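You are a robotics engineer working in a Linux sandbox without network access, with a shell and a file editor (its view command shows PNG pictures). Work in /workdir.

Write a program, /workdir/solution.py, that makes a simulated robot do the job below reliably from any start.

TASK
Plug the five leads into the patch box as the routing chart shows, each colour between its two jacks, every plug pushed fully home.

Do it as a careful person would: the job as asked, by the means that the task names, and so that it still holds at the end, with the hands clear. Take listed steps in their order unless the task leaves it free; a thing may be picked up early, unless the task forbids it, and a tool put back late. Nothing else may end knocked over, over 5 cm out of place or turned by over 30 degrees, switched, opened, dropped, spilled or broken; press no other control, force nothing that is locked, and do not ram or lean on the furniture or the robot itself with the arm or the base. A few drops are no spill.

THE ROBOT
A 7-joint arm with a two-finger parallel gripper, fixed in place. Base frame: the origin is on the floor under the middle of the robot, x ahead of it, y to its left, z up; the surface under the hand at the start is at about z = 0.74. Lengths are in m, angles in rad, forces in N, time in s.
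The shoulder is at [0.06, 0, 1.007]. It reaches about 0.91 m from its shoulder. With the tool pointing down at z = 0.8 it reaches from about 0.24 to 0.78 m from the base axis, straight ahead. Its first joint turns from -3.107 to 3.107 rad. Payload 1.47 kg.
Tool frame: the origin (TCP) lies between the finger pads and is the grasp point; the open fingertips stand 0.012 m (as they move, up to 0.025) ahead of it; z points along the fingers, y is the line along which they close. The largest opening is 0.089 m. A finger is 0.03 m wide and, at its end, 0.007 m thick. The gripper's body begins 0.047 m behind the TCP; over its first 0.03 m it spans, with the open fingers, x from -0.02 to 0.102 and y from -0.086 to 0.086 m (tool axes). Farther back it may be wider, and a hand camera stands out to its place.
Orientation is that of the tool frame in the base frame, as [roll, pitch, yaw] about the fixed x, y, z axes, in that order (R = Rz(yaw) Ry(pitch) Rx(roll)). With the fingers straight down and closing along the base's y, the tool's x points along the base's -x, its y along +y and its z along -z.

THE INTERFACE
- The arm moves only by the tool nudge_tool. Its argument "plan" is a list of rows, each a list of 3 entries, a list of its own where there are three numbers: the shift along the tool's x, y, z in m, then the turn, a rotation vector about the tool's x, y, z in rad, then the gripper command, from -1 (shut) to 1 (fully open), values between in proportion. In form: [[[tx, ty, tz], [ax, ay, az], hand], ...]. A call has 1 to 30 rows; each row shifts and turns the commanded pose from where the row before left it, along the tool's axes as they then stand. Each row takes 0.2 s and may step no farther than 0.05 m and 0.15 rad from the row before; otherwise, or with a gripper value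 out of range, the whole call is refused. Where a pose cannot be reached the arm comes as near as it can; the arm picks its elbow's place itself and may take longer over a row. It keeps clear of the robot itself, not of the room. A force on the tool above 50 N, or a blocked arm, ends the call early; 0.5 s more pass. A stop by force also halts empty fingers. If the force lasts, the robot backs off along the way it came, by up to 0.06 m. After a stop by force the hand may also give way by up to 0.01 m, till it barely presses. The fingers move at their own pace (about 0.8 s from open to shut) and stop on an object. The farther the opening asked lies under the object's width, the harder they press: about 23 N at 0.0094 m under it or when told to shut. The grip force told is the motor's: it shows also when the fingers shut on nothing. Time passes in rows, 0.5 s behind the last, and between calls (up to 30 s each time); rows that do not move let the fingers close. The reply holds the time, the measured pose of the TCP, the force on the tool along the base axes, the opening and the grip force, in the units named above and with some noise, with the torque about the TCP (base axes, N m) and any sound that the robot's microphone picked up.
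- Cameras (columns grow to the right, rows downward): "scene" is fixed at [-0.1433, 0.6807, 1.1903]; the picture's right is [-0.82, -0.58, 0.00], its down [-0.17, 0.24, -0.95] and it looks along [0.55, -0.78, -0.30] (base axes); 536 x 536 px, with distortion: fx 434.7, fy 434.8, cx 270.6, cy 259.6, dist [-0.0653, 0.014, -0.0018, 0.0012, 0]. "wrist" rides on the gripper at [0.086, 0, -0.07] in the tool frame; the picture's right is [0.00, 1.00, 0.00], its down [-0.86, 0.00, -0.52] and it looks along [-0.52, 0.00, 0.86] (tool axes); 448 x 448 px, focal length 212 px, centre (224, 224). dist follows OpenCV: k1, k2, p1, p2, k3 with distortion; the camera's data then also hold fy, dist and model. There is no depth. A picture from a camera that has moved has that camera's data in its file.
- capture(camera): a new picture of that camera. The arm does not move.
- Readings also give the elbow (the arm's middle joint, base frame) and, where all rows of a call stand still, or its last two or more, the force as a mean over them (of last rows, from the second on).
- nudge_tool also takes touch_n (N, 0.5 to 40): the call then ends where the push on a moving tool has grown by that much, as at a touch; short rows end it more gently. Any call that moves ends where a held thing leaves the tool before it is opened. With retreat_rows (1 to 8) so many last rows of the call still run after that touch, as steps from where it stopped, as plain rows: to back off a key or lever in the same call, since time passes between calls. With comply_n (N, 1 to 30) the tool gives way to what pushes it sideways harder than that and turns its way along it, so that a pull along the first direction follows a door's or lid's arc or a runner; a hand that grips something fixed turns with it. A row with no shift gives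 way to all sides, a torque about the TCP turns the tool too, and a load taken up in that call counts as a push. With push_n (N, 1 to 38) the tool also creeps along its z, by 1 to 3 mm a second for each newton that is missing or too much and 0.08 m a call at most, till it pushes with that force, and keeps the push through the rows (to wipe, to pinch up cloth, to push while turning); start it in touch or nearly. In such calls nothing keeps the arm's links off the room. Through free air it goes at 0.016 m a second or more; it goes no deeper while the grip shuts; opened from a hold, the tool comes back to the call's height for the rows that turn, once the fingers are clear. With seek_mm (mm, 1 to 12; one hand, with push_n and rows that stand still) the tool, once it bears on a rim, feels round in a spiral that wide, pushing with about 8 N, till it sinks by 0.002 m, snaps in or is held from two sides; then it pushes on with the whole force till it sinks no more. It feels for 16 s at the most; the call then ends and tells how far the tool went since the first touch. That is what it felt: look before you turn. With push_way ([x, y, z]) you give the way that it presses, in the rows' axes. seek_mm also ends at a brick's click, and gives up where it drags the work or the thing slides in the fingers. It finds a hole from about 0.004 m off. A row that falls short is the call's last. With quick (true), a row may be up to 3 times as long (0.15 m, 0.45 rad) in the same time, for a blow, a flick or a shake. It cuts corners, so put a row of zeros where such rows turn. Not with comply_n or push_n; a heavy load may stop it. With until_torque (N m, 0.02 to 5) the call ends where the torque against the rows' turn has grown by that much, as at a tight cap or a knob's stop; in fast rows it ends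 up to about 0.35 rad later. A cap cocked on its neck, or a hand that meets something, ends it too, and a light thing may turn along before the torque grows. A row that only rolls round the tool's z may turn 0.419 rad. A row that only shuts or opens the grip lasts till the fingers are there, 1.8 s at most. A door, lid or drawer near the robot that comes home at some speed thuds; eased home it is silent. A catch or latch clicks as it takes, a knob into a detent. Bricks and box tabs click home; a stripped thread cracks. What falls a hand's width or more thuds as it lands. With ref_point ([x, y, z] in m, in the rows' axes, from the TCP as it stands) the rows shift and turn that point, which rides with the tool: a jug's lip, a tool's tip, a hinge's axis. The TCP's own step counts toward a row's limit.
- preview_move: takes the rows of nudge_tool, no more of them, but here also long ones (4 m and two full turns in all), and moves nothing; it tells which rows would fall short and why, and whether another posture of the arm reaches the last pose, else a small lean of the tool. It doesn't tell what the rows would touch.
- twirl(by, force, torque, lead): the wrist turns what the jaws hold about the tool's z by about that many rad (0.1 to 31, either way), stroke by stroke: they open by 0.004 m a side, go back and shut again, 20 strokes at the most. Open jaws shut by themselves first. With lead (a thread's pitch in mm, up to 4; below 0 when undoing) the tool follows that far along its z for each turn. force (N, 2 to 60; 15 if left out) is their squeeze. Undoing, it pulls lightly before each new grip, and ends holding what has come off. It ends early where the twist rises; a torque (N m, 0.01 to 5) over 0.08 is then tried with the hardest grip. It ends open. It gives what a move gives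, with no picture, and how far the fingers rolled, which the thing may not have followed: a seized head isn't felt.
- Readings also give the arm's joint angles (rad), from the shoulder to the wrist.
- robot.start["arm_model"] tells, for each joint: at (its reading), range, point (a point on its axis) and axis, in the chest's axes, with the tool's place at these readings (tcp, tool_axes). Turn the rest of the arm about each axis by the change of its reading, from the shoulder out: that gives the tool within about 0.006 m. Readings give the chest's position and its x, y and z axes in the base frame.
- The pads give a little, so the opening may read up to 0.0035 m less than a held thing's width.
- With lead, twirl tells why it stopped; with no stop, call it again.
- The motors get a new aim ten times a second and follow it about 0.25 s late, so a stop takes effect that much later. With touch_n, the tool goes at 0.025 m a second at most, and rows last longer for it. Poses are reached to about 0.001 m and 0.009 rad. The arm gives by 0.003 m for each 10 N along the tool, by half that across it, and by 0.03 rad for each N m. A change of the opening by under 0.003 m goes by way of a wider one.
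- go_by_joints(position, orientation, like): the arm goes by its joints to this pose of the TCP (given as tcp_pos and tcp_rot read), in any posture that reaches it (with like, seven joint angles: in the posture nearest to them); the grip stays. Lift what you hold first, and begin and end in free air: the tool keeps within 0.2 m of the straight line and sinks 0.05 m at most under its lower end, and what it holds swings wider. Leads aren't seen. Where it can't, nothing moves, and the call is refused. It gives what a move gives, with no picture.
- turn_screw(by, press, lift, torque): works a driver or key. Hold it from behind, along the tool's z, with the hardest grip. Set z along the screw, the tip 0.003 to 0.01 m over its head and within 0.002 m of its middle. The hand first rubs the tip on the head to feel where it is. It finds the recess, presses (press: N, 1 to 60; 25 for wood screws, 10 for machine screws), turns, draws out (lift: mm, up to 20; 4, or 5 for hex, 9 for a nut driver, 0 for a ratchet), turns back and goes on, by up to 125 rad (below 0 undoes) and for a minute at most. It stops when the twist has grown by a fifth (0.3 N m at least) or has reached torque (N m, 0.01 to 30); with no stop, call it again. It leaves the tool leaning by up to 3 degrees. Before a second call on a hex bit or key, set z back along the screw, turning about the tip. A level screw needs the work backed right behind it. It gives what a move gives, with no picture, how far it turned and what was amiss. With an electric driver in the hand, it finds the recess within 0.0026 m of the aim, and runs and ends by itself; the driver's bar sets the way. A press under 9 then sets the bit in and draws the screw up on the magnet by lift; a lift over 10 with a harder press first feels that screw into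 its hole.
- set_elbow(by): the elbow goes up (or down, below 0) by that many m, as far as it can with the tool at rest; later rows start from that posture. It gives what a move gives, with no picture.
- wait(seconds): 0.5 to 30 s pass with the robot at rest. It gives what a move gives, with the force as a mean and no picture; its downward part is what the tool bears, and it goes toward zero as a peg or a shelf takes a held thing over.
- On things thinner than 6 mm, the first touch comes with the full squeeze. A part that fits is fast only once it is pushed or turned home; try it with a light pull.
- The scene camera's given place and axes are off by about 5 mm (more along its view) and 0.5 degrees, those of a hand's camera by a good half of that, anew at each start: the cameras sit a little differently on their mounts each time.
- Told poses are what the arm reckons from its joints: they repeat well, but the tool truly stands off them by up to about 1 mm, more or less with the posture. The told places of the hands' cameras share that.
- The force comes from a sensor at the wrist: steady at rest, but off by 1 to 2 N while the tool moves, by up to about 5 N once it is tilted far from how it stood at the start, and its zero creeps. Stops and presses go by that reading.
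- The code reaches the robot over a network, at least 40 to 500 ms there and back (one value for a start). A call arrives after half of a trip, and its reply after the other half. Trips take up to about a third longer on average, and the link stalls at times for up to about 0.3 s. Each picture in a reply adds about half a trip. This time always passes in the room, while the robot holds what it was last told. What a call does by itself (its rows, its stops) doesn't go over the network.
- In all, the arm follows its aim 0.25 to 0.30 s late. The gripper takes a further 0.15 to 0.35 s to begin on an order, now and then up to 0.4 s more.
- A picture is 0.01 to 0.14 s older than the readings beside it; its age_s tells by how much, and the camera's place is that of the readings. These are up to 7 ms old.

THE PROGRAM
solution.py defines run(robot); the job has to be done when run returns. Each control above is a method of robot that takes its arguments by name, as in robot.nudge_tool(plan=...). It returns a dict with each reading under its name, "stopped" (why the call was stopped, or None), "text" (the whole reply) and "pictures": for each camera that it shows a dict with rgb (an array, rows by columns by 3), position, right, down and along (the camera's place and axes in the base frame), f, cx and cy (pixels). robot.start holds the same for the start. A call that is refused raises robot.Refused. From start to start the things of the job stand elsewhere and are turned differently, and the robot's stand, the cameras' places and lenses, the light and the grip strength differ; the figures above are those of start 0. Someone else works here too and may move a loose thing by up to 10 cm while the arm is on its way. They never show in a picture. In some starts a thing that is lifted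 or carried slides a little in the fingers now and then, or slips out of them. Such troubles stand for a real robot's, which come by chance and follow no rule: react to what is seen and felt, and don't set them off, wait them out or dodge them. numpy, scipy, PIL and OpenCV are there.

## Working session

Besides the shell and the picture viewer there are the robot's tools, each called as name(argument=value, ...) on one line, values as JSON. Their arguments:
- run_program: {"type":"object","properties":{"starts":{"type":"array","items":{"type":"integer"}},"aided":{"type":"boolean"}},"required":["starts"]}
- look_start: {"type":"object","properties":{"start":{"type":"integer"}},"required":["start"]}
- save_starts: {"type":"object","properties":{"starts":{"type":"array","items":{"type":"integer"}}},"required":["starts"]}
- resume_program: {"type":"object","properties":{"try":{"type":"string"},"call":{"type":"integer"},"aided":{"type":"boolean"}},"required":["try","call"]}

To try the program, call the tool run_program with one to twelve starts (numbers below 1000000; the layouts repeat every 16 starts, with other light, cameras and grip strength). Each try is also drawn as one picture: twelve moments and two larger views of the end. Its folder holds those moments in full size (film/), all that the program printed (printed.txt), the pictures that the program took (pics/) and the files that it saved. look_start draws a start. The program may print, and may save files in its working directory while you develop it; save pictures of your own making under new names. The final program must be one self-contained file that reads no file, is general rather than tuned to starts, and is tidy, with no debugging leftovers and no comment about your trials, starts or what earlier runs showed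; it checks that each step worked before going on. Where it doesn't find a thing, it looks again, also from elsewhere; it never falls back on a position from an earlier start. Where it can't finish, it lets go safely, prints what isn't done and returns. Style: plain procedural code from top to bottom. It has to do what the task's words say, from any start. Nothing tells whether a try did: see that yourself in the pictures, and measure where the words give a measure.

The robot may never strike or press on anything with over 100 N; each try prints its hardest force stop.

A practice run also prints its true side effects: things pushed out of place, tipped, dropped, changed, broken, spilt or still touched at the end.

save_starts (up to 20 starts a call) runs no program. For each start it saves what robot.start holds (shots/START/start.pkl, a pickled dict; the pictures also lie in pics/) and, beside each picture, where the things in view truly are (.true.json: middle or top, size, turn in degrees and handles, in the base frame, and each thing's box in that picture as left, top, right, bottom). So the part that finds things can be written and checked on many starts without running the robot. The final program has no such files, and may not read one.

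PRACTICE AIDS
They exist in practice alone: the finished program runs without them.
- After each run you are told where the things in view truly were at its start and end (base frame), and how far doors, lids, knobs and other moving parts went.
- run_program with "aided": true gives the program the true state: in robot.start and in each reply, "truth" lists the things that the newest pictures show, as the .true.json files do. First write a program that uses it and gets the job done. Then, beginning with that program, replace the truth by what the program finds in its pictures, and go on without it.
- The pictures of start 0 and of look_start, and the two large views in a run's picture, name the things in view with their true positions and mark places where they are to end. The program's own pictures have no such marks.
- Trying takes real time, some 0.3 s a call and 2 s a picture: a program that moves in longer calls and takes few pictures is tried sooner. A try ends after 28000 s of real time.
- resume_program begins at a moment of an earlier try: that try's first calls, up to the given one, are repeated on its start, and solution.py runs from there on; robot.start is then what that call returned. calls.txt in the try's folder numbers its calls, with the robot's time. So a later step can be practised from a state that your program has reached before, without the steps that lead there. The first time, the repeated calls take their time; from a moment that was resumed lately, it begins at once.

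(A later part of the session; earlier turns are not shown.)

View /workdir/v/p.png

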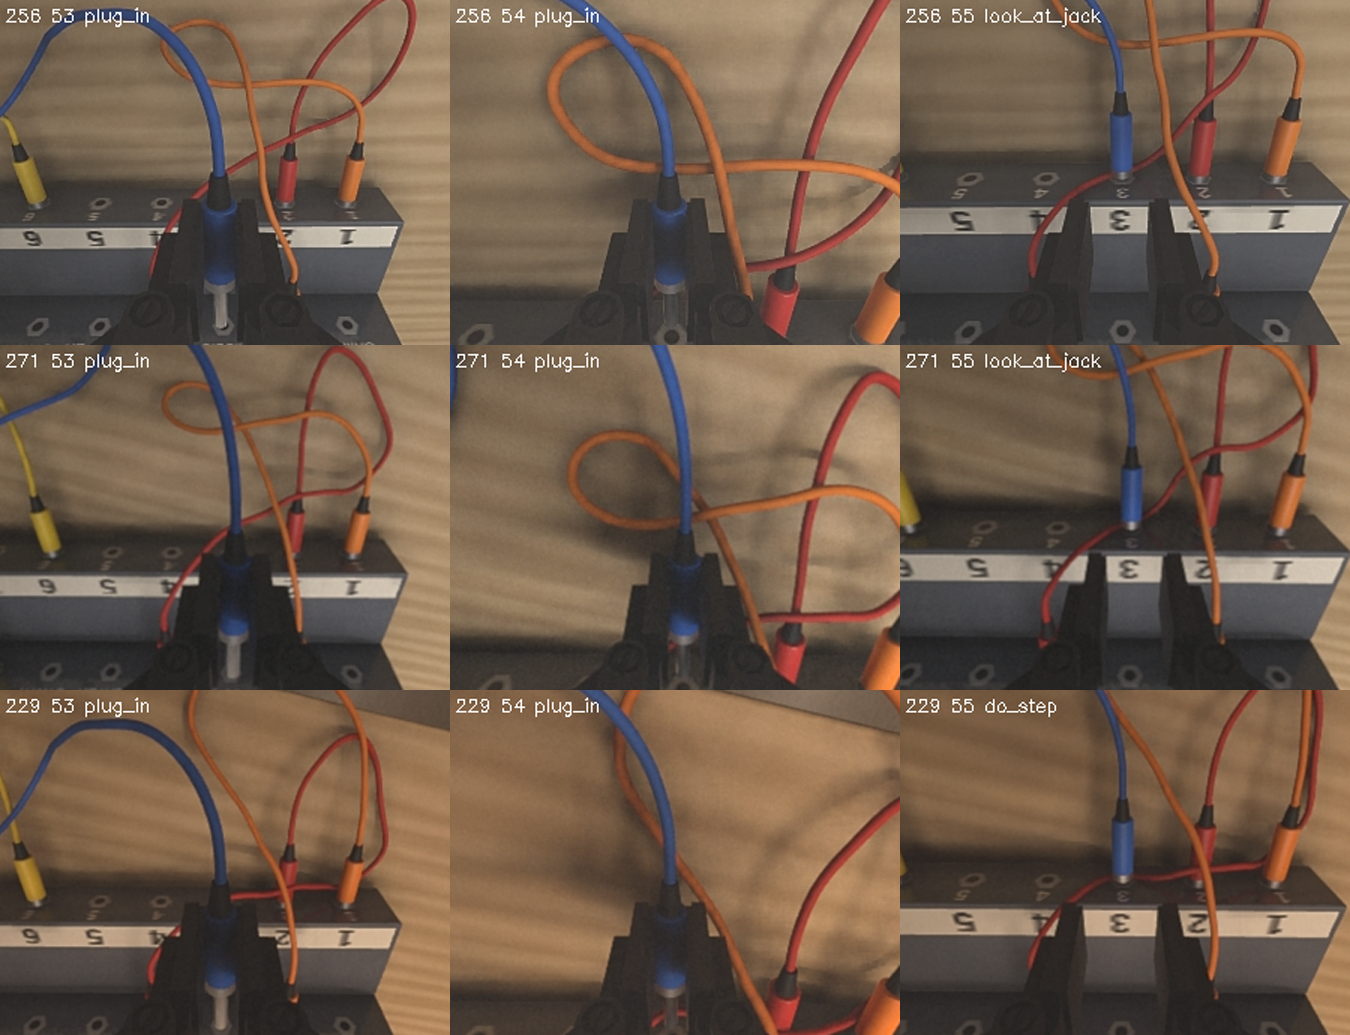

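```bash
cd /workdir/dev; wc -l *.py; cat head.py motion.py
```

```text
   28 ba1.py
   50 base0.py
   30 brief.py
   25 col.py
   15 consts.py
   15 depth.py
   10 entrypics.py
   33 geo.py
   66 head.py
   24 inhand.py
   12 land.py
   19 load.py
   15 mont.py
  200 motion.py
   14 moved.py
    9 pics.py
   31 prof.py
    8 show.py
  150 survey.py
   14 sym.py
   24 t1.py
   34 t2.py
   29 t3.py
   14 t4.py
   41 tail.py
   24 tail_survey.py
  374 vision.py
  403 work.py
 1711 total
"""Plugs the five leads into the patch box as the routing chart shows.

The robot finds the desk, the box and the chart with its wrist camera. It then takes the leads one
by one: it lifts a lead clear by one plug, lays the other plug down beside the box, pushes the held
plug into its lower jack, and fetches the laid plug for the upper jack.
"""
from types import SimpleNamespace

import cv2
import numpy as np
from scipy.optimize import least_squares
from scipy.spatial.transform import Rotation

# The robot. The hand is a set of balls (x, y, z, radius) in the tool frame.
UP = np.array([0.0, 0.0, 1.0])
SHOULDER = np.array([0.06, 0.0, 1.007])
WRIST_REACH, WRIST_BACK, WRIST_UP, LEAST_RADIUS = 0.635, 0.076, 0.247, 0.2
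FULL_OPENING, PLUG_OPENING = 0.089, 0.022
FINGERTIP, CAMERA_BACK, FINGER_ROW = 0.0252, 0.086, 246
FINGER_BALLS = np.array([[-0.01, 0.003, 0.019, 0.006], [0.01, 0.003, 0.019, 0.006],
                         [0, 0.005, -0.002, 0.015], [0, 0.02, -0.03, 0.017]])
BODY_BALLS = np.array([[0, -0.045, -0.065, 0.022], [0, 0.045, -0.065, 0.022], [0, 0, -0.075, 0.03],
                       [0, -0.02, -0.11, 0.048], [0, 0.02, -0.11, 0.048], [0.086, 0, -0.075, 0.022],
                       [0, 0, -0.18, 0.05], [0, 0, -0.26, 0.06]])
MOUNT_DOUBT = np.array([0.003, 0.003, 0.008, 0.006, 0.006, 0.006])

# The desk: its rough height and the part of the room that is searched.
ROUGH_TABLE = 0.74
AREA_X, AREA_Y = (0.10, 0.95), (-0.65, 0.65)
SEARCH_PLACES = np.array([(0.29, -0.22), (0.45, -0.22), (0.61, -0.22), (0.52, 0.05), (0.32, 0.05), (0.3, 0.3), (0.52, 0.33)])

# Colours, as shifts of (log red/green, log blue/green) from the wood's.
COLOURS = ("red", "orange", "yellow", "green", "blue")
TINTS = {"red": (0.58, 0.18), "orange": (0.34, -0.25), "yellow": (0.0, -0.52), "green": (-0.54, -0.19),
         "blue": (-0.38, 0.64), "grey": (-0.13, 0.18)}
TINT_FLOOR = {"blue": 0.58}

# The patch box. A jack is (tier, column): tier 0 is the lower one, column 0 the leftmost.
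BOX_HALF_WIDTH, BOX_DEPTH, JACK_PITCH = 0.178, 0.2, 0.048
TIER_FRONT, TIER_TOP, JACK_HEIGHT = (0.0, 0.08), (0.052, 0.104), (0.026, 0.078)
BOX_BLOCKS = [((front, -BOX_HALF_WIDTH, 0), (BOX_DEPTH, BOX_HALF_WIDTH, top)) for front, top in zip(TIER_FRONT, TIER_TOP)]
JACKS = [(tier, column) for tier in (0, 1) for column in range(7)]
NUT_CELL = 0.0004

# The chart: its sheet's corners, clockwise from the top left, and its dots as shares of the sheet.
SHEET = np.array([[0.057, 0.21, 0.279], [0.057, -0.21, 0.279], [-0.062, -0.21, 0.071], [-0.062, 0.21, 0.071]])
DOT_ROWS, DOT_COLUMNS = (0.764, 0.324), 0.095 + 0.135 * np.arange(7)
CHART_BLOCKS = [((-0.09, -0.16, 0), (0.09, 0.16, 0.01)), ((-0.06, -0.16, 0), (0.09, 0.16, 0.08))] + [
    ((-0.065 + 0.02 * k, -0.21, 0.068 + 0.035 * k), (-0.035 + 0.02 * k, 0.21, 0.105 + 0.035 * k)) for k in range(6)]

# A lead. A plug's pose is (x, y, z of its barrel's middle, heading, rise).
BARREL_LENGTH, BARREL_RADIUS, TIP_AHEAD, PIN_LENGTH, CABLE_RADIUS = 0.034, 0.0065, 0.053, 0.030, 0.002
CABLE_SPAN, HANG_LENGTH, HANG_BACK, HANG_PITCH = 0.32, 0.515, 0.05, 0.6
GRIP_BACK, GRIP_ABOVE = 0.002, 0.0197
PLUG_WIDTHS, CABLE_WIDTHS = (0.0095, 0.0145), (0.001, 0.0145)
PLUG_SCORE, SEATED_SCORE = 0.45, 0.55
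HELD_ENDS, HELD_STRETCH = np.array([-0.02, 0.0167]), 0.031

# Handling.
ENTRY_GAP, ENTRY_RAISE, CARRY_HEIGHT, CARRY_HELP, ROOM_CELL = 0.012, 0.0007, 0.155, 0.6, 0.005
MOST_SLIDE, MOST_TILT, MOST_GAP, MOST_MISSES, MOST_SETBACKS = 0.012, 0.3, 0.0025, 3, 12
SNAG_FORCE, HOME_FORCE, JAM_FORCE, PUSH_STIFFNESS = 7, 16, 20, 1900


class Stuck(Exception):
    """The job cannot go on."""


# ---------------------------------------------------------------- geometry

def wrap(angle):
    return (angle + np.pi) % (2 * np.pi) - np.pi


def ahead(heading):
    return np.stack([np.cos(heading), np.sin(heading), np.zeros_like(heading)], axis=-1)


def polar(point):
    x, y = point[..., 0] - SHOULDER[0], point[..., 1] - SHOULDER[1]
    return np.hypot(x, y), np.arctan2(y, x)


def frame_axes(thing):
    """Columns: into the thing, to its left, up."""
    return np.column_stack([ahead(thing.heading), ahead(thing.heading + np.pi / 2), UP])


def from_frame(thing, local):
    return thing.origin + np.asarray(local) @ frame_axes(thing).T


def to_frame(thing, points):
    return (points - thing.origin) @ frame_axes(thing)


def block_gap(thing, blocks, points):
    """The distance of each point from the nearest of a thing's blocks."""
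    local = to_frame(thing, points)
    return np.min([np.linalg.norm(local - np.clip(local, low, high), axis=-1) for low, high in blocks], axis=0)


def tool_axes(heading, pitch=0.0):
    """Fingers down, the camera looking along heading; pitch swings the fingers forward."""
    return Rotation.from_euler("ZY", [heading, -pitch]).as_matrix() @ np.diag([-1.0, 1.0, -1.0])


def farthest(height):
    """How far from the first joint's axis the upright tool reaches at a height."""
    return WRIST_BACK + np.sqrt(max(WRIST_REACH ** 2 - (height + WRIST_UP - SHOULDER[2]) ** 2, 0.02))


def within_reach(point):
    radius, bearing = polar(point)
    return point + (np.clip(radius, LEAST_RADIUS, farthest(point[2])) - radius) * ahead(bearing)


def clearance(job, pos, axes):
    """The gap that the hand would leave to the box, the chart and the wall."""
    finger = FINGER_BALLS + [0, max(job.opening, 2 * BARREL_RADIUS) / 2, 0, 0]
    balls = np.vstack([finger, finger * [1, -1, 1, 1], BODY_BALLS])
    centres = pos + balls[:, :3] @ axes.T
    gaps = [centres[:, 1] - job.wall]
    gaps += [block_gap(thing, blocks, centres) for thing, blocks in ((job.box, BOX_BLOCKS), (job.chart, CHART_BLOCKS)) if thing]
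    return float(np.min(np.array(gaps) - balls[:, 3]))


# ---------------------------------------------------------------- moving

def measured(job):
    return np.array(job.reading["tcp_pos"]), Rotation.from_euler("xyz", job.reading["tcp_rot"]).as_matrix()


def force(job):
    return np.array(job.reading["ft_force"])


def wound_heading(job):
    """The tool's heading, counting the whole turn that the last joint may have made."""
    guess = np.pi + polar(job.pos)[1] - job.reading["joint angles"][6]
    return guess + wrap(np.arctan2(-job.axes[0, 1], job.axes[1, 1]) - guess)


def winding(job, target, heading, elbow_help):
    """The same heading, give or take a whole turn, such that the last joint gets there with so much help."""
    bearing, start = polar(target)[1], wound_heading(job)
    nearest = start + wrap(heading - start)
    return nearest if abs(nearest - bearing - np.pi) < np.pi + elbow_help else bearing + (heading - bearing) % (2 * np.pi)


def send(job, poses, **options):
    """Runs the tool through (position, axes) poses; tells whether it got through them all."""
    hand = float(np.clip(2 * job.opening / FULL_OPENING - 1, -1, 1))
    for first in range(0, len(poses), 30):
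        plan = []
        for pos, axes in poses[first:first + 30]:
            turn = Rotation.from_matrix(job.axes.T @ axes).as_rotvec()
            plan.append([(job.axes.T @ (pos - job.pos)).tolist(), turn.tolist(), hand])
            job.pos, job.axes = pos, axes
        job.reading = job.robot.nudge_tool(plan=plan, **options)
        job.snaps += "snap" in job.reading["text"].partition("heard")[2]
        if job.reading["stopped"] or "out of reach" in job.reading["text"]:
            job.pos, job.axes = measured(job)
            return False
    return True


def slide(job, target, step=0.03, **options):
    """Moves the tool along a straight line without turning it; a touch leaves its aim on that line."""
    start, axes, way = job.pos, job.axes, target - job.pos
    rows = int(np.linalg.norm(way) / step) + 1
    arrived = send(job, [(start + way * (i + 1) / rows, axes) for i in range(rows)], **options)
    if "on the row's line" in (job.reading["stopped"] or ""):
        job.pos, job.axes = start + way * ((job.pos - start) @ way) / (way @ way), axes
    return arrived


def ease(job):
    """Takes the pressure off by aiming at where the tool stands."""
    send(job, [measured(job)])


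def feel(job, target, step):
    """Slides toward a target, but only till the tool bears on something; tells whether it got there."""
    way, free = (target - job.pos) / np.linalg.norm(target - job.pos), force(job)
    for _ in range(4):
        if slide(job, target, step, touch_n=4):
            return True
        slide(job, job.pos + 0.002 * way)
        if (free - force(job)) @ way > 3:
            break
    ease(job)
    return False


def set_opening(job, opening):
    job.opening = opening
    send(job, [(job.pos, job.axes)])


def off_aim(job):
    """How far the tool is from its aim, in multiples of what the arm usually misses it by."""
    pos, axes = measured(job)
    return max(np.linalg.norm(pos - job.pos) / 0.0014, Rotation.from_matrix(axes.T @ job.axes).magnitude() / 0.014)


def arc(start, target, headings, pitch, step):
    """Poses that swing round the robot's base from a (position, axes) pose, easing in and out."""
    (r0, a0), (r1, a1) = polar(start[0]), polar(target)
    leans = [Rotation.from_matrix(axes @ tool_axes(heading).T).as_rotvec()
             for axes, heading in zip((start[1], tool_axes(headings[1], pitch)), headings)]
    length = np.linalg.norm([r1 - r0, max(r0, r1) * (a1 - a0), target[2] - start[0][2]])
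    rows = int(max(length / step, (abs(headings[1] - headings[0]) + np.linalg.norm(leans[1] - leans[0])) / 0.14)) + 1
    speeds = np.r_[0.5, np.ones(rows - 1), 0.5, 0.1]
    poses = []
    for t in np.cumsum(speeds) / speeds.sum():
        pos = SHOULDER + (r0 + t * (r1 - r0)) * ahead(a0 + t * (a1 - a0))
        pos[2] = start[0][2] + t * (target[2] - start[0][2])
        lean = Rotation.from_rotvec(leans[0] + t * (leans[1] - leans[0])).as_matrix()
        poses.append((pos, lean @ tool_axes(headings[0] + t * (headings[1] - headings[0]))))
    return poses


def free_way(job, target, headings, pitch, step):
    """Poses to a target, by a higher way where the direct one comes near something; None if there is none."""
    (first, last), start = headings, (job.pos, job.axes)
    margin = min(0.02, clearance(job, *start) - 0.002, clearance(job, target, tool_axes(last, pitch)) - 0.002)
    ways = [arc(start, target, headings, pitch, step)]
    for height in job.table + np.array([0.17, 0.24, 0.34]):
        over_start, over_end = (within_reach(np.append(end[:2], max(end[2], height))) for end in (job.pos, target))
        rise = arc(start, over_start, (first, first), 0.0, step)
        cross = arc(rise[-1], over_end, headings, 0.0, step)
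        ways.append(rise + cross + arc(cross[-1], target, (last, last), pitch, step))
    return next((poses for poses in ways if all(clearance(job, *pose) > margin for pose in poses)), None)


def travel(job, target, heading, pitch=0.0, step=0.045, elbow_help=0.15, **options):
    """Goes through free air to a pose and makes up for a miss; tells whether the tool stands there."""
    for _ in range(3):
        if off_aim(job) > 1:
            job.pos, job.axes = measured(job)
        poses = free_way(job, target, (wound_heading(job), winding(job, target, heading, elbow_help)), pitch, step)
        if not poses:
            return False
        arrived = send(job, poses, **options)
        if job.reading["stopped"] or arrived and off_aim(job) <= 1:
            return arrived
    return np.linalg.norm(measured(job)[0] - target) < 0.004


def unwind(job):
    """Brings a swung or wound-up arm back to its plain posture, high above the desk."""
    joints, bearing = job.reading["joint angles"], polar(job.pos)[1]
    if max(abs(joints[0] - bearing), abs(joints[2])) < 1.2:
        return
    place = np.array([0.38, max(job.wall + 0.42, 0.0), job.table + 0.45])
    rise = within_reach(np.append(job.pos[:2], place[2]))
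    heading, bearing = wound_heading(job), polar(place)[1]
    travel(job, rise, polar(rise)[1] + np.clip(heading - polar(job.pos)[1], 0.5, 2 * np.pi - 0.5))
    if job.pos[2] > place[2] - 0.1:
        try:
            job.reading = job.robot.go_by_joints(position=place.tolist(), like=[bearing, -0.4, 0, 1.8, 0, 1.75, 2.4],
                                                 orientation=Rotation.from_matrix(tool_axes(bearing + 0.7)).as_euler("xyz").tolist())
        except job.robot.Refused:
            return
        job.pos, job.axes = measured(job)
```

```bash
cd /workdir/dev; cat work.py
```

```text
# ---------------------------------------------------------------- taking a plug

def grip_place(pose):
    return pose[:3] - GRIP_BACK * ahead(pose[3]) + GRIP_ABOVE * UP


def holding(job):
    return job.opening == 0 and job.widths[0] < job.reading["gripper_width"] < job.widths[1]


def grip_cost(job, pose):
    """How awkward a place is to grip at; from 1 on it is not worth trying."""
    place = grip_place(pose)
    radius = polar(place)[0]
    cost = 0.1 * radius + 30 * max(LEAST_RADIUS + 0.01 - radius, radius - farthest(place[2]) + 0.02, 0)
    cost += 100 * max(0.012 - clearance(job, place, tool_axes(pose[3])), 0)
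    return cost + 0.3 * sum(np.linalg.norm(pose[:3] - other) < 0.015 for other in job.shunned)


def crowding(view, colour, pose):
    """How much lies beside a plug, where the fingers go, and across its barrel."""
    others = np.max([view.tints[other] for other in COLOURS if other != colour], axis=0)
    lengths = np.linspace(-0.017, 0.013, 16)
    beside = mean_round(view, np.maximum(others, view.tints[colour]), pose[None], lengths, np.r_[-26:-9:2, 10:27:2] * 0.001)
    return float(beside[0] + 2 * mean_round(view, others, pose[None] + [0, 0, BARREL_RADIUS, 0, 0], lengths, [-0.002, 0, 0.002])[0])


def choose_plug(job, colour):
    """Looks closely at the loose plugs of a colour; gives the handiest one and the view of it, or None."""
    for effort in range(3):
        if effort:
            search(job, [colour], further=effort > 1)
        for known in sorted(job.loose[colour], key=lambda pose: grip_cost(job, pose)):
            view = look_down_at(job, known, known[2] - job.table + 0.15, known[3])
            if view:
                note_plugs(job, view, COLOURS)
                plugs = [(grip_cost(job, pose) + crowding(view, colour, pose), pose) for pose in job.loose[colour] if in_plain_view(view, pose[:3])]
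                cost, pose = min(plugs, key=lambda plug: plug[0], default=(1, None))
                note('choose', effort=effort, known=known, plugs=plugs)
                if cost < 1:
                    return pose, view
    return None


def let_go(job):
    """Opens the fingers and lifts the hand clear."""
    set_opening(job, PLUG_OPENING)
    slide(job, job.pos + 0.02 * UP, step=0.007)
    slide(job, within_reach(job.pos + 0.06 * UP), step=0.02)


def grip(job, pose, widths=PLUG_WIDTHS):
    """Lowers the fingers round a plug or a cable and shuts them; tells whether they hold it."""
    place = grip_place(pose)
    job.opening, job.widths, job.taken = PLUG_OPENING, widths, pose
    if not travel(job, place + 0.02 * UP, pose[3], step=0.02):
        return False
    feel(job, place, 0.0016)
    job.grip_above = job.pos[2] - pose[2]
    if job.grip_above < GRIP_ABOVE + 0.004:
        set_opening(job, 0.0)
    note('grip', above=job.pos[2] - place[2], width=job.reading['gripper_width'])
    if not holding(job):
        let_go(job)
    return holding(job)


def take_plug(job, colour):
    """Chooses a loose plug, checks its pose from just above it and takes it; tells whether it is held."""
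    chosen = choose_plug(job, colour)
    if not chosen:
        job.misses[colour] = MOST_MISSES
        return False
    pose, view = chosen
    if travel(job, grip_place(pose) + 0.05 * UP, pose[3]):
        views = [view, look(job)]
        free, free_score = fit_plug(views, colour, [pose], [0.002, 0.002, 0.002, 0.05, 0.06])
        flat, flat_score = fit_plug(views[1:], colour, [pose], [0.002, 0.002, 0, 0.05, 0])
        note('take', colour=colour, first=pose, free=free, free_score=free_score, flat=flat, flat_score=flat_score)
        if min(flat_score, free_score) > PLUG_SCORE and grip(job, free if free[2] > flat[2] + 0.003 else flat):
            job.loose[colour] = [other for other in job.loose[colour] if other is not pose]
            return True
    job.shunned.append(pose[:3])
    return False


def take_cable(job, colour):
    """Takes a lead whose plugs cannot be gripped by a free stretch of its cable; tells whether it is held."""
    note('CABLE', colour=colour)
    for place in [pose[:2] - 0.08 * ahead(pose[3])[:2] for pose in job.loose[colour]] + list(SEARCH_PLACES):
        view = look_down_at(job, place, 0.2, polar(place)[1] + 0.5)
        pose = next((pose for pose in find_cable(job, view, colour) if grip_cost(job, pose) < 0.3), None) if view else None
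        if pose is not None:
            job.shunned.append(pose[:3])
            if travel(job, grip_place(pose) + 0.07 * UP, pose[3]) and grip(job, pose, CABLE_WIDTHS):
                return True
    return False


def unplug(job, colour, jack):
    """Takes a plug out of its jack again, so that its lead can be laid out afresh; tells whether it is held."""
    note('UNPLUG', jack=jack)
    home, into = seated_pose(job.box, jack), ahead(job.box.heading)
    if not grip(job, home):
        return False
    job.taken = home - np.append((PIN_LENGTH + ENTRY_GAP) * into, [0, 0])
    if any(slide(job, grip_place(job.taken), step=0.002, touch_n=JAM_FORCE) for _ in range(3)) and holding(job):
        job.filled.discard(jack)
        return True
    let_go(job)
    check_jack(job, colour, jack)
    return False


# ---------------------------------------------------------------- carrying a lead

def entry_place(job, jack, slid=0.0, tilt=0.0):
    """Where the hand, pitched to make up for the plug's tilt, holds it just in front of a jack."""
    middle = seated_pose(job.box, jack)[:3] - (PIN_LENGTH + ENTRY_GAP) * ahead(job.box.heading) + ENTRY_RAISE * UP
    return middle - tool_axes(job.box.heading, -tilt) @ [-GRIP_BACK - slid, 0, job.grip_above]


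def hang_heading(job, point, jack):
    """A heading near the radial one, on that side of the last joint's stop from which the jack is reached."""
    side = 1 if wrap(job.box.heading - polar(entry_place(job, jack))[1]) > 0.1 else -1
    return polar(point)[1] + 0.4 * side


def map_room(job):
    """Looks down on the desk and notes how much bare wood there is round each spot."""
    place = within_reach(from_frame(job.box, [0.0, -0.04, 0.42]))
    travel(job, place, polar(place)[1] + 0.3)
    view, grid = look(job), ground(job.table, ROOM_CELL)
    bare = (sample(view, bare_wood(view), grid) > 0.7) & (block_gap(job.box, BOX_BLOCKS, grid) > 0)
    job.room = cv2.distanceTransform(bare.astype(np.uint8), cv2.DIST_L2, 5) * ROOM_CELL


def drapes(job, colour):
    """The colour whose empty lower jack would be hidden by this lead's cable from its upper jack, or None."""
    below = (0, job.routing[colour][1][1])
    return next((other for other, jacks in job.routing.items() if other != colour and below in jacks and below not in job.filled), None)


def resting_pose(job, colour):
    """A free place for a plug to lie, pointing away from the lead's lower jack and within the cable's span of it."""
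    lower, upper = job.routing[colour]
    grid = ground(job.table + BARREL_RADIUS, ROOM_CELL)
    room = np.min([job.room] + [np.linalg.norm(grid - pose[:3], axis=2) - 0.04 for pose in sum(job.loose.values(), [])], axis=0)
    away = grid - from_frame(job.box, jack_local(lower) - [0.07, 0, 0])
    span, heading = np.linalg.norm(away, axis=2), np.arctan2(away[..., 1], away[..., 0])
    radius, bearing = polar(grid)
    winding_up = (heading - bearing) % (2 * np.pi) + bearing + wrap(job.box.heading - heading) - polar(entry_place(job, upper))[1]
    twisted = np.abs(winding_up - np.pi) > np.pi + CARRY_HELP
    in_front = np.clip((BOX_HALF_WIDTH + 0.1 - np.abs(to_frame(job.box, grid)[..., 1])) / 0.05, 0, 1)
    worth = np.minimum(room, 0.07) + 0.1 * np.minimum(room, 0.12) - 0.01 * twisted - 0.01 * np.abs(bearing - polar(job.pos)[1])
    worth -= np.maximum(0.09 - block_gap(job.box, BOX_BLOCKS, grid), 0) + 0.05 * in_front * bool(drapes(job, colour))
    worth -= np.maximum(np.maximum(span - CABLE_SPAN, 0.2 - span), 0) + np.maximum(np.maximum(radius - 0.5, 0.25 - radius), 0)
    best = np.unravel_index(np.argmax(worth), worth.shape)
    note('spot', spot=grid[best], local=to_frame(job.box, grid[best])[:2], room=room[best], span=span[best], twisted=twisted[best], heading=heading[best])
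    return np.array([*grid[best], heading[best], 0.0])


def carry(job, target, heading, pitch=0.0, elbow_help=CARRY_HELP):
    """Lifts the held thing clear of the box and takes it to a target; gives up where its cable is caught."""
    clear = within_reach(np.append(job.pos[:2], job.table + CARRY_HEIGHT))
    for _ in range(3):
        if not holding(job):
            break
        if job.pos[2] > clear[2] - 0.01 or slide(job, clear, touch_n=SNAG_FORCE):
            if travel(job, target, heading, pitch, 0.03, elbow_help, touch_n=SNAG_FORCE):
                return holding(job)
        note('SNAG', pos=job.pos, why=(job.reading['stopped'] or 'short')[:60])
        elbow_help *= bool(job.reading["stopped"])
    return False


def above(job, point):
    return np.append(point[:2], job.table + CARRY_HEIGHT)


def lay_lead(job, colour):
    """Lifts the lead till it hangs free, and lays its far plug down on the way to the lower jack; tells whether it did."""
    job.loose[colour], job.crossed = [], {pair: value for pair, value in job.crossed.items() if colour not in pair}
    pose, jack = resting_pose(job, colour), job.routing[colour][0]
    radius, bearing = polar(np.maximum(job.pos, [job.desk[:, 0].min() + 0.19, job.wall + 0.25, 0]))
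    top = SHOULDER * [1, 1, 0] + np.clip(radius, 0.38, 0.54) * ahead(bearing) + (job.table + HANG_LENGTH + 0.06) * UP
    tip = np.append(pose[:2], job.table) + 0.045 * ahead(pose[3])
    over = tip + HANG_BACK * ahead(hang_heading(job, tip, jack)) + HANG_LENGTH * UP
    if not carry(job, top, hang_heading(job, top, jack), HANG_PITCH, 0.15):
        return False
    for place, step in ((over + 0.06 * UP, 0.025), (over, 0.012), (over - 0.1 * (ahead(pose[3]) + UP), 0.018)):
        travel(job, place, hang_heading(job, place, jack), HANG_PITCH, step)
        if not holding(job):
            return False
    job.loose[colour] = [pose]
    return True


def put_down(job, colour):
    """Lays what is held on a free spot of the desk, or else back where it came from, and lets go."""
    for pose in (resting_pose(job, colour), job.taken):
        note('PUTDOWN', pose=pose)
        if carry(job, above(job, pose), pose[3]):
            job.loose[colour].append(pose)
            break
    if holding(job):
        feel(job, np.append(job.pos[:2], job.table + BARREL_RADIUS + GRIP_ABOVE), 0.005)
    let_go(job)


# ---------------------------------------------------------------- plugging in

def seated_plugs(job):
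    return [(colour, jack) for colour, jacks in job.routing.items() for jack in jacks if jack in job.filled]


def box_in_place(job, view):
    """Whether enough nuts and seated plugs show where they should; follows a slight shift of the box."""
    gaps = [seating(view, job.box, colour, jack) for colour, jack in seated_plugs(job)]
    box, _, nuts = fit_box([view], job.box, job.mount, MOUNT_DOUBT / 100, 0.006)
    note('boxcheck', agreeing=nuts, plugs=sum(gap is not None and gap < 0.004 for gap in gaps), shift=to_frame(job.box, box.origin), turn=box.heading - job.box.heading)
    if nuts >= 4 and np.linalg.norm(box.origin - job.box.origin) > 0.0015:
        job.box = box
    return nuts + sum(gap is not None and gap < 0.004 for gap in gaps) >= 3


def find_hole(job, entry):
    """Slides the pin from just in front of a jack well into it, feeling round for its mouth if need be."""
    into = ahead(job.box.heading)
    for width in (6, 10):
        slide(job, entry + (ENTRY_GAP + PIN_LENGTH - 0.008) * into, step=0.002, touch_n=6)
        note('push1', short=ENTRY_GAP + PIN_LENGTH - (job.pos - entry) @ into)
        if holding(job) and (job.pos - entry) @ into < ENTRY_GAP + 0.014:
            send(job, [(job.pos, job.axes)] * 5, push_n=15, seek_mm=width, push_way=(job.axes.T @ into).tolist())
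            job.pos, job.axes = measured(job)
            note('seek', short=ENTRY_GAP + PIN_LENGTH - (job.pos - entry) @ into)
        depth = (job.pos - entry) @ into
        if not holding(job) or depth > ENTRY_GAP + 0.011:
            return holding(job)
        slide(job, job.pos - depth * into, step=0.003)
    return False


def push_home(job, home, free, snaps):
    """Pushes the held plug on till it has snapped in and bears firmly, or jams; tells whether it snapped."""
    into = ahead(job.box.heading)
    advance = max((home - job.pos) @ into + 0.003, 0.004)
    for _ in range(7):
        slide(job, job.pos + advance * into, step=0.002, touch_n=30)
        pressing, wanted = (free - force(job)) @ into, HOME_FORCE if job.snaps > snaps else JAM_FORCE
        note('push2', short=(home - measured(job)[0]) @ into, snaps=job.snaps - snaps, force=pressing)
        if pressing > wanted or not holding(job):
            break
        advance = np.clip((HOME_FORCE + 1.5 - pressing) / PUSH_STIFFNESS, 0.0015, 0.005)
    ease(job)
    return job.snaps > snaps


def plug_in(job, colour, jack):
    """Brings the held plug to a jack, pushes it home and lets go, or else puts it down; tells whether it snapped in."""
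    into = ahead(job.box.heading)
    if not carry(job, above(job, entry_place(job, jack)), job.box.heading):
        return False
    view = look(job)
    job.lost = not box_in_place(job, view)
    slid, tilt = plug_in_hand(view, colour, *measured(job), job.grip_above)
    note('inhand', slid=slid, tilt=np.degrees(tilt))
    if job.lost or abs(slid) > MOST_SLIDE or abs(tilt) > MOST_TILT:
        return False
    tilt *= abs(tilt) > 0.04
    entry = entry_place(job, jack, slid, tilt)
    if not (travel(job, above(job, entry) - 0.02 * UP, job.box.heading, -tilt, 0.02, 1.0) and feel(job, entry + 0.006 * UP, 0.005)
            and travel(job, entry, job.box.heading, -tilt, 0.004, 1.0) and holding(job)):
        return False
    look(job)  # dev
    free, snaps = force(job), job.snaps
    if not find_hole(job, entry):
        return False
    snapped = push_home(job, entry + (ENTRY_GAP + PIN_LENGTH) * into, free, snaps)
    let_go(job)
    if snapped:
        job.filled.add(jack)
    return snapped


def look_at_jack(job, colour, jack):
    """Notes whether a jack is filled and how far its plug stands out; gives that gap, or None if no plug shows."""
    place = grip_place(seated_pose(job.box, jack))
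    for back, height, turn in ((0.0, 0.08, 0.0), (0.03, 0.1, 0.4), (-0.02, 0.1, -0.4)):
        travel(job, place + height * UP - back * ahead(job.box.heading), job.box.heading + turn, elbow_help=CARRY_HELP)
        view = look(job)
        gap = seating(view, job.box, colour, jack)
        note('seated', jack=jack, gap=gap)
        if gap is not None:
            job.filled.add(jack)
            job.gaps[jack] = gap
            return gap
        if jack in dict(find_nuts(view, job.box, 0.004)):
            job.filled.discard(jack)
            break
    return None


def check_jack(job, colour, jack, most_gap=MOST_GAP):
    """Looks at a jack and presses its plug in if that stands out; tells whether the plug is home."""
    home, gap = seated_pose(job.box, jack), look_at_jack(job, colour, jack)
    if gap is not None and gap > most_gap and grip(job, home - np.append(gap * ahead(home[3]), [0, 0])):
        note('REPUSH', gap=gap)
        push_home(job, grip_place(home), force(job), job.snaps)
        let_go(job)
        look_at_jack(job, colour, jack)
    return is_home(job, jack)


def is_home(job, jack):
    return jack in job.filled and job.gaps.get(jack, 0) <= MOST_GAP


# ---------------------------------------------------------------- the job

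def do_step(job, colour, jack):
    """Fetches a plug of the colour and plugs it into the jack; tells whether it is in."""
    unwind(job)
    if job.lost:
        get_bearings(job)
    anchors = [other for other in job.routing[colour] if other in job.filled]
    stuck = job.misses[colour] >= MOST_MISSES
    if stuck or not anchors:
        map_room(job)
    if stuck:
        jack, job.misses[colour] = job.routing[colour][0], 0
        held = unplug(job, colour, anchors[0]) if anchors else take_cable(job, colour)
    else:
        held = take_plug(job, colour)
    if not held:
        return False
    look(job)  # dev
    ready = lay_lead(job, colour) if stuck or not anchors else True
    snapped = ready and job.widths == PLUG_WIDTHS and plug_in(job, colour, jack)
    if holding(job):
        put_down(job, colour)
        return False
    if job.opening == 0:
        let_go(job)
    check_jack(job, colour, jack, MOST_GAP if snapped else -PIN_LENGTH)
    return jack in job.filled


def next_step(job):
    """The colour and jack to do next, or None: leads on top go first, and no cable is draped before an empty jack."""
    empty = {colour: [jack for jack in jacks if jack not in job.filled] for colour, jacks in job.routing.items()}
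    pending = [colour for colour in COLOURS if empty[colour] and job.setbacks[colour] < MOST_SETBACKS]
    awaited = [drapes(job, colour) for colour in pending if len(empty[colour]) == 1]

    def rank(colour):
        if len(empty[colour]) == 1:
            return 0.5 * bool(drapes(job, colour)), 0
        if colour in awaited and job.setbacks[colour] < 2:
            return 0.2, 0
        covered = any(value > max(0.45, job.crossed.get((upper, under), 0)) for (under, upper), value in job.crossed.items() if under == colour)
        nearest = min([polar(pose[:3])[0] for pose in job.loose[colour]], default=1)
        return 1 + 2 * covered + bool(drapes(job, colour)) + job.setbacks[colour] // 2, nearest

    colour = min(pending, key=rank, default=None)
    return colour and (colour, empty[colour][0])


def plug_all(job):
    """Works till a last look finds all plugs home, or no more can be done."""
    for _ in range(3):
        while step := next_step(job):
            colour = step[0]
            note('step', step=step)
            if do_step(job, *step):
                job.misses[colour] = 0
            else:
                job.misses[colour] += 1
                job.setbacks[colour] += 1
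                note('FAILED', step=step)
        note('step', step=('inspect', (9, 9)))
        if all([check_jack(job, colour, jack) for colour, jack in sorted(seated_plugs(job), key=lambda plug: plug[1][::-1])]):
            return


def run(robot):
    job = new_job(robot)
    try:
        get_bearings(job)
        search(job, COLOURS)
        plug_all(job)
    except Stuck as reason:
        print("Cannot go on:", reason)
    place = within_reach(np.array([0.36, 0.05, job.table + 0.4]))
    travel(job, place, polar(place)[1] + 0.3)
    look(job)  # dev
    undone = [f"the {colour} plug is not home in {('lower', 'upper')[tier]} jack {column + 1}"
              for colour, jacks in job.routing.items() for tier, column in jacks if not is_home(job, (tier, column))]
    if undone or not job.routing:
        print("Not done:", "; ".join(undone) or "no lead is plugged in")
    else:
        print("All five leads are plugged in.")
```

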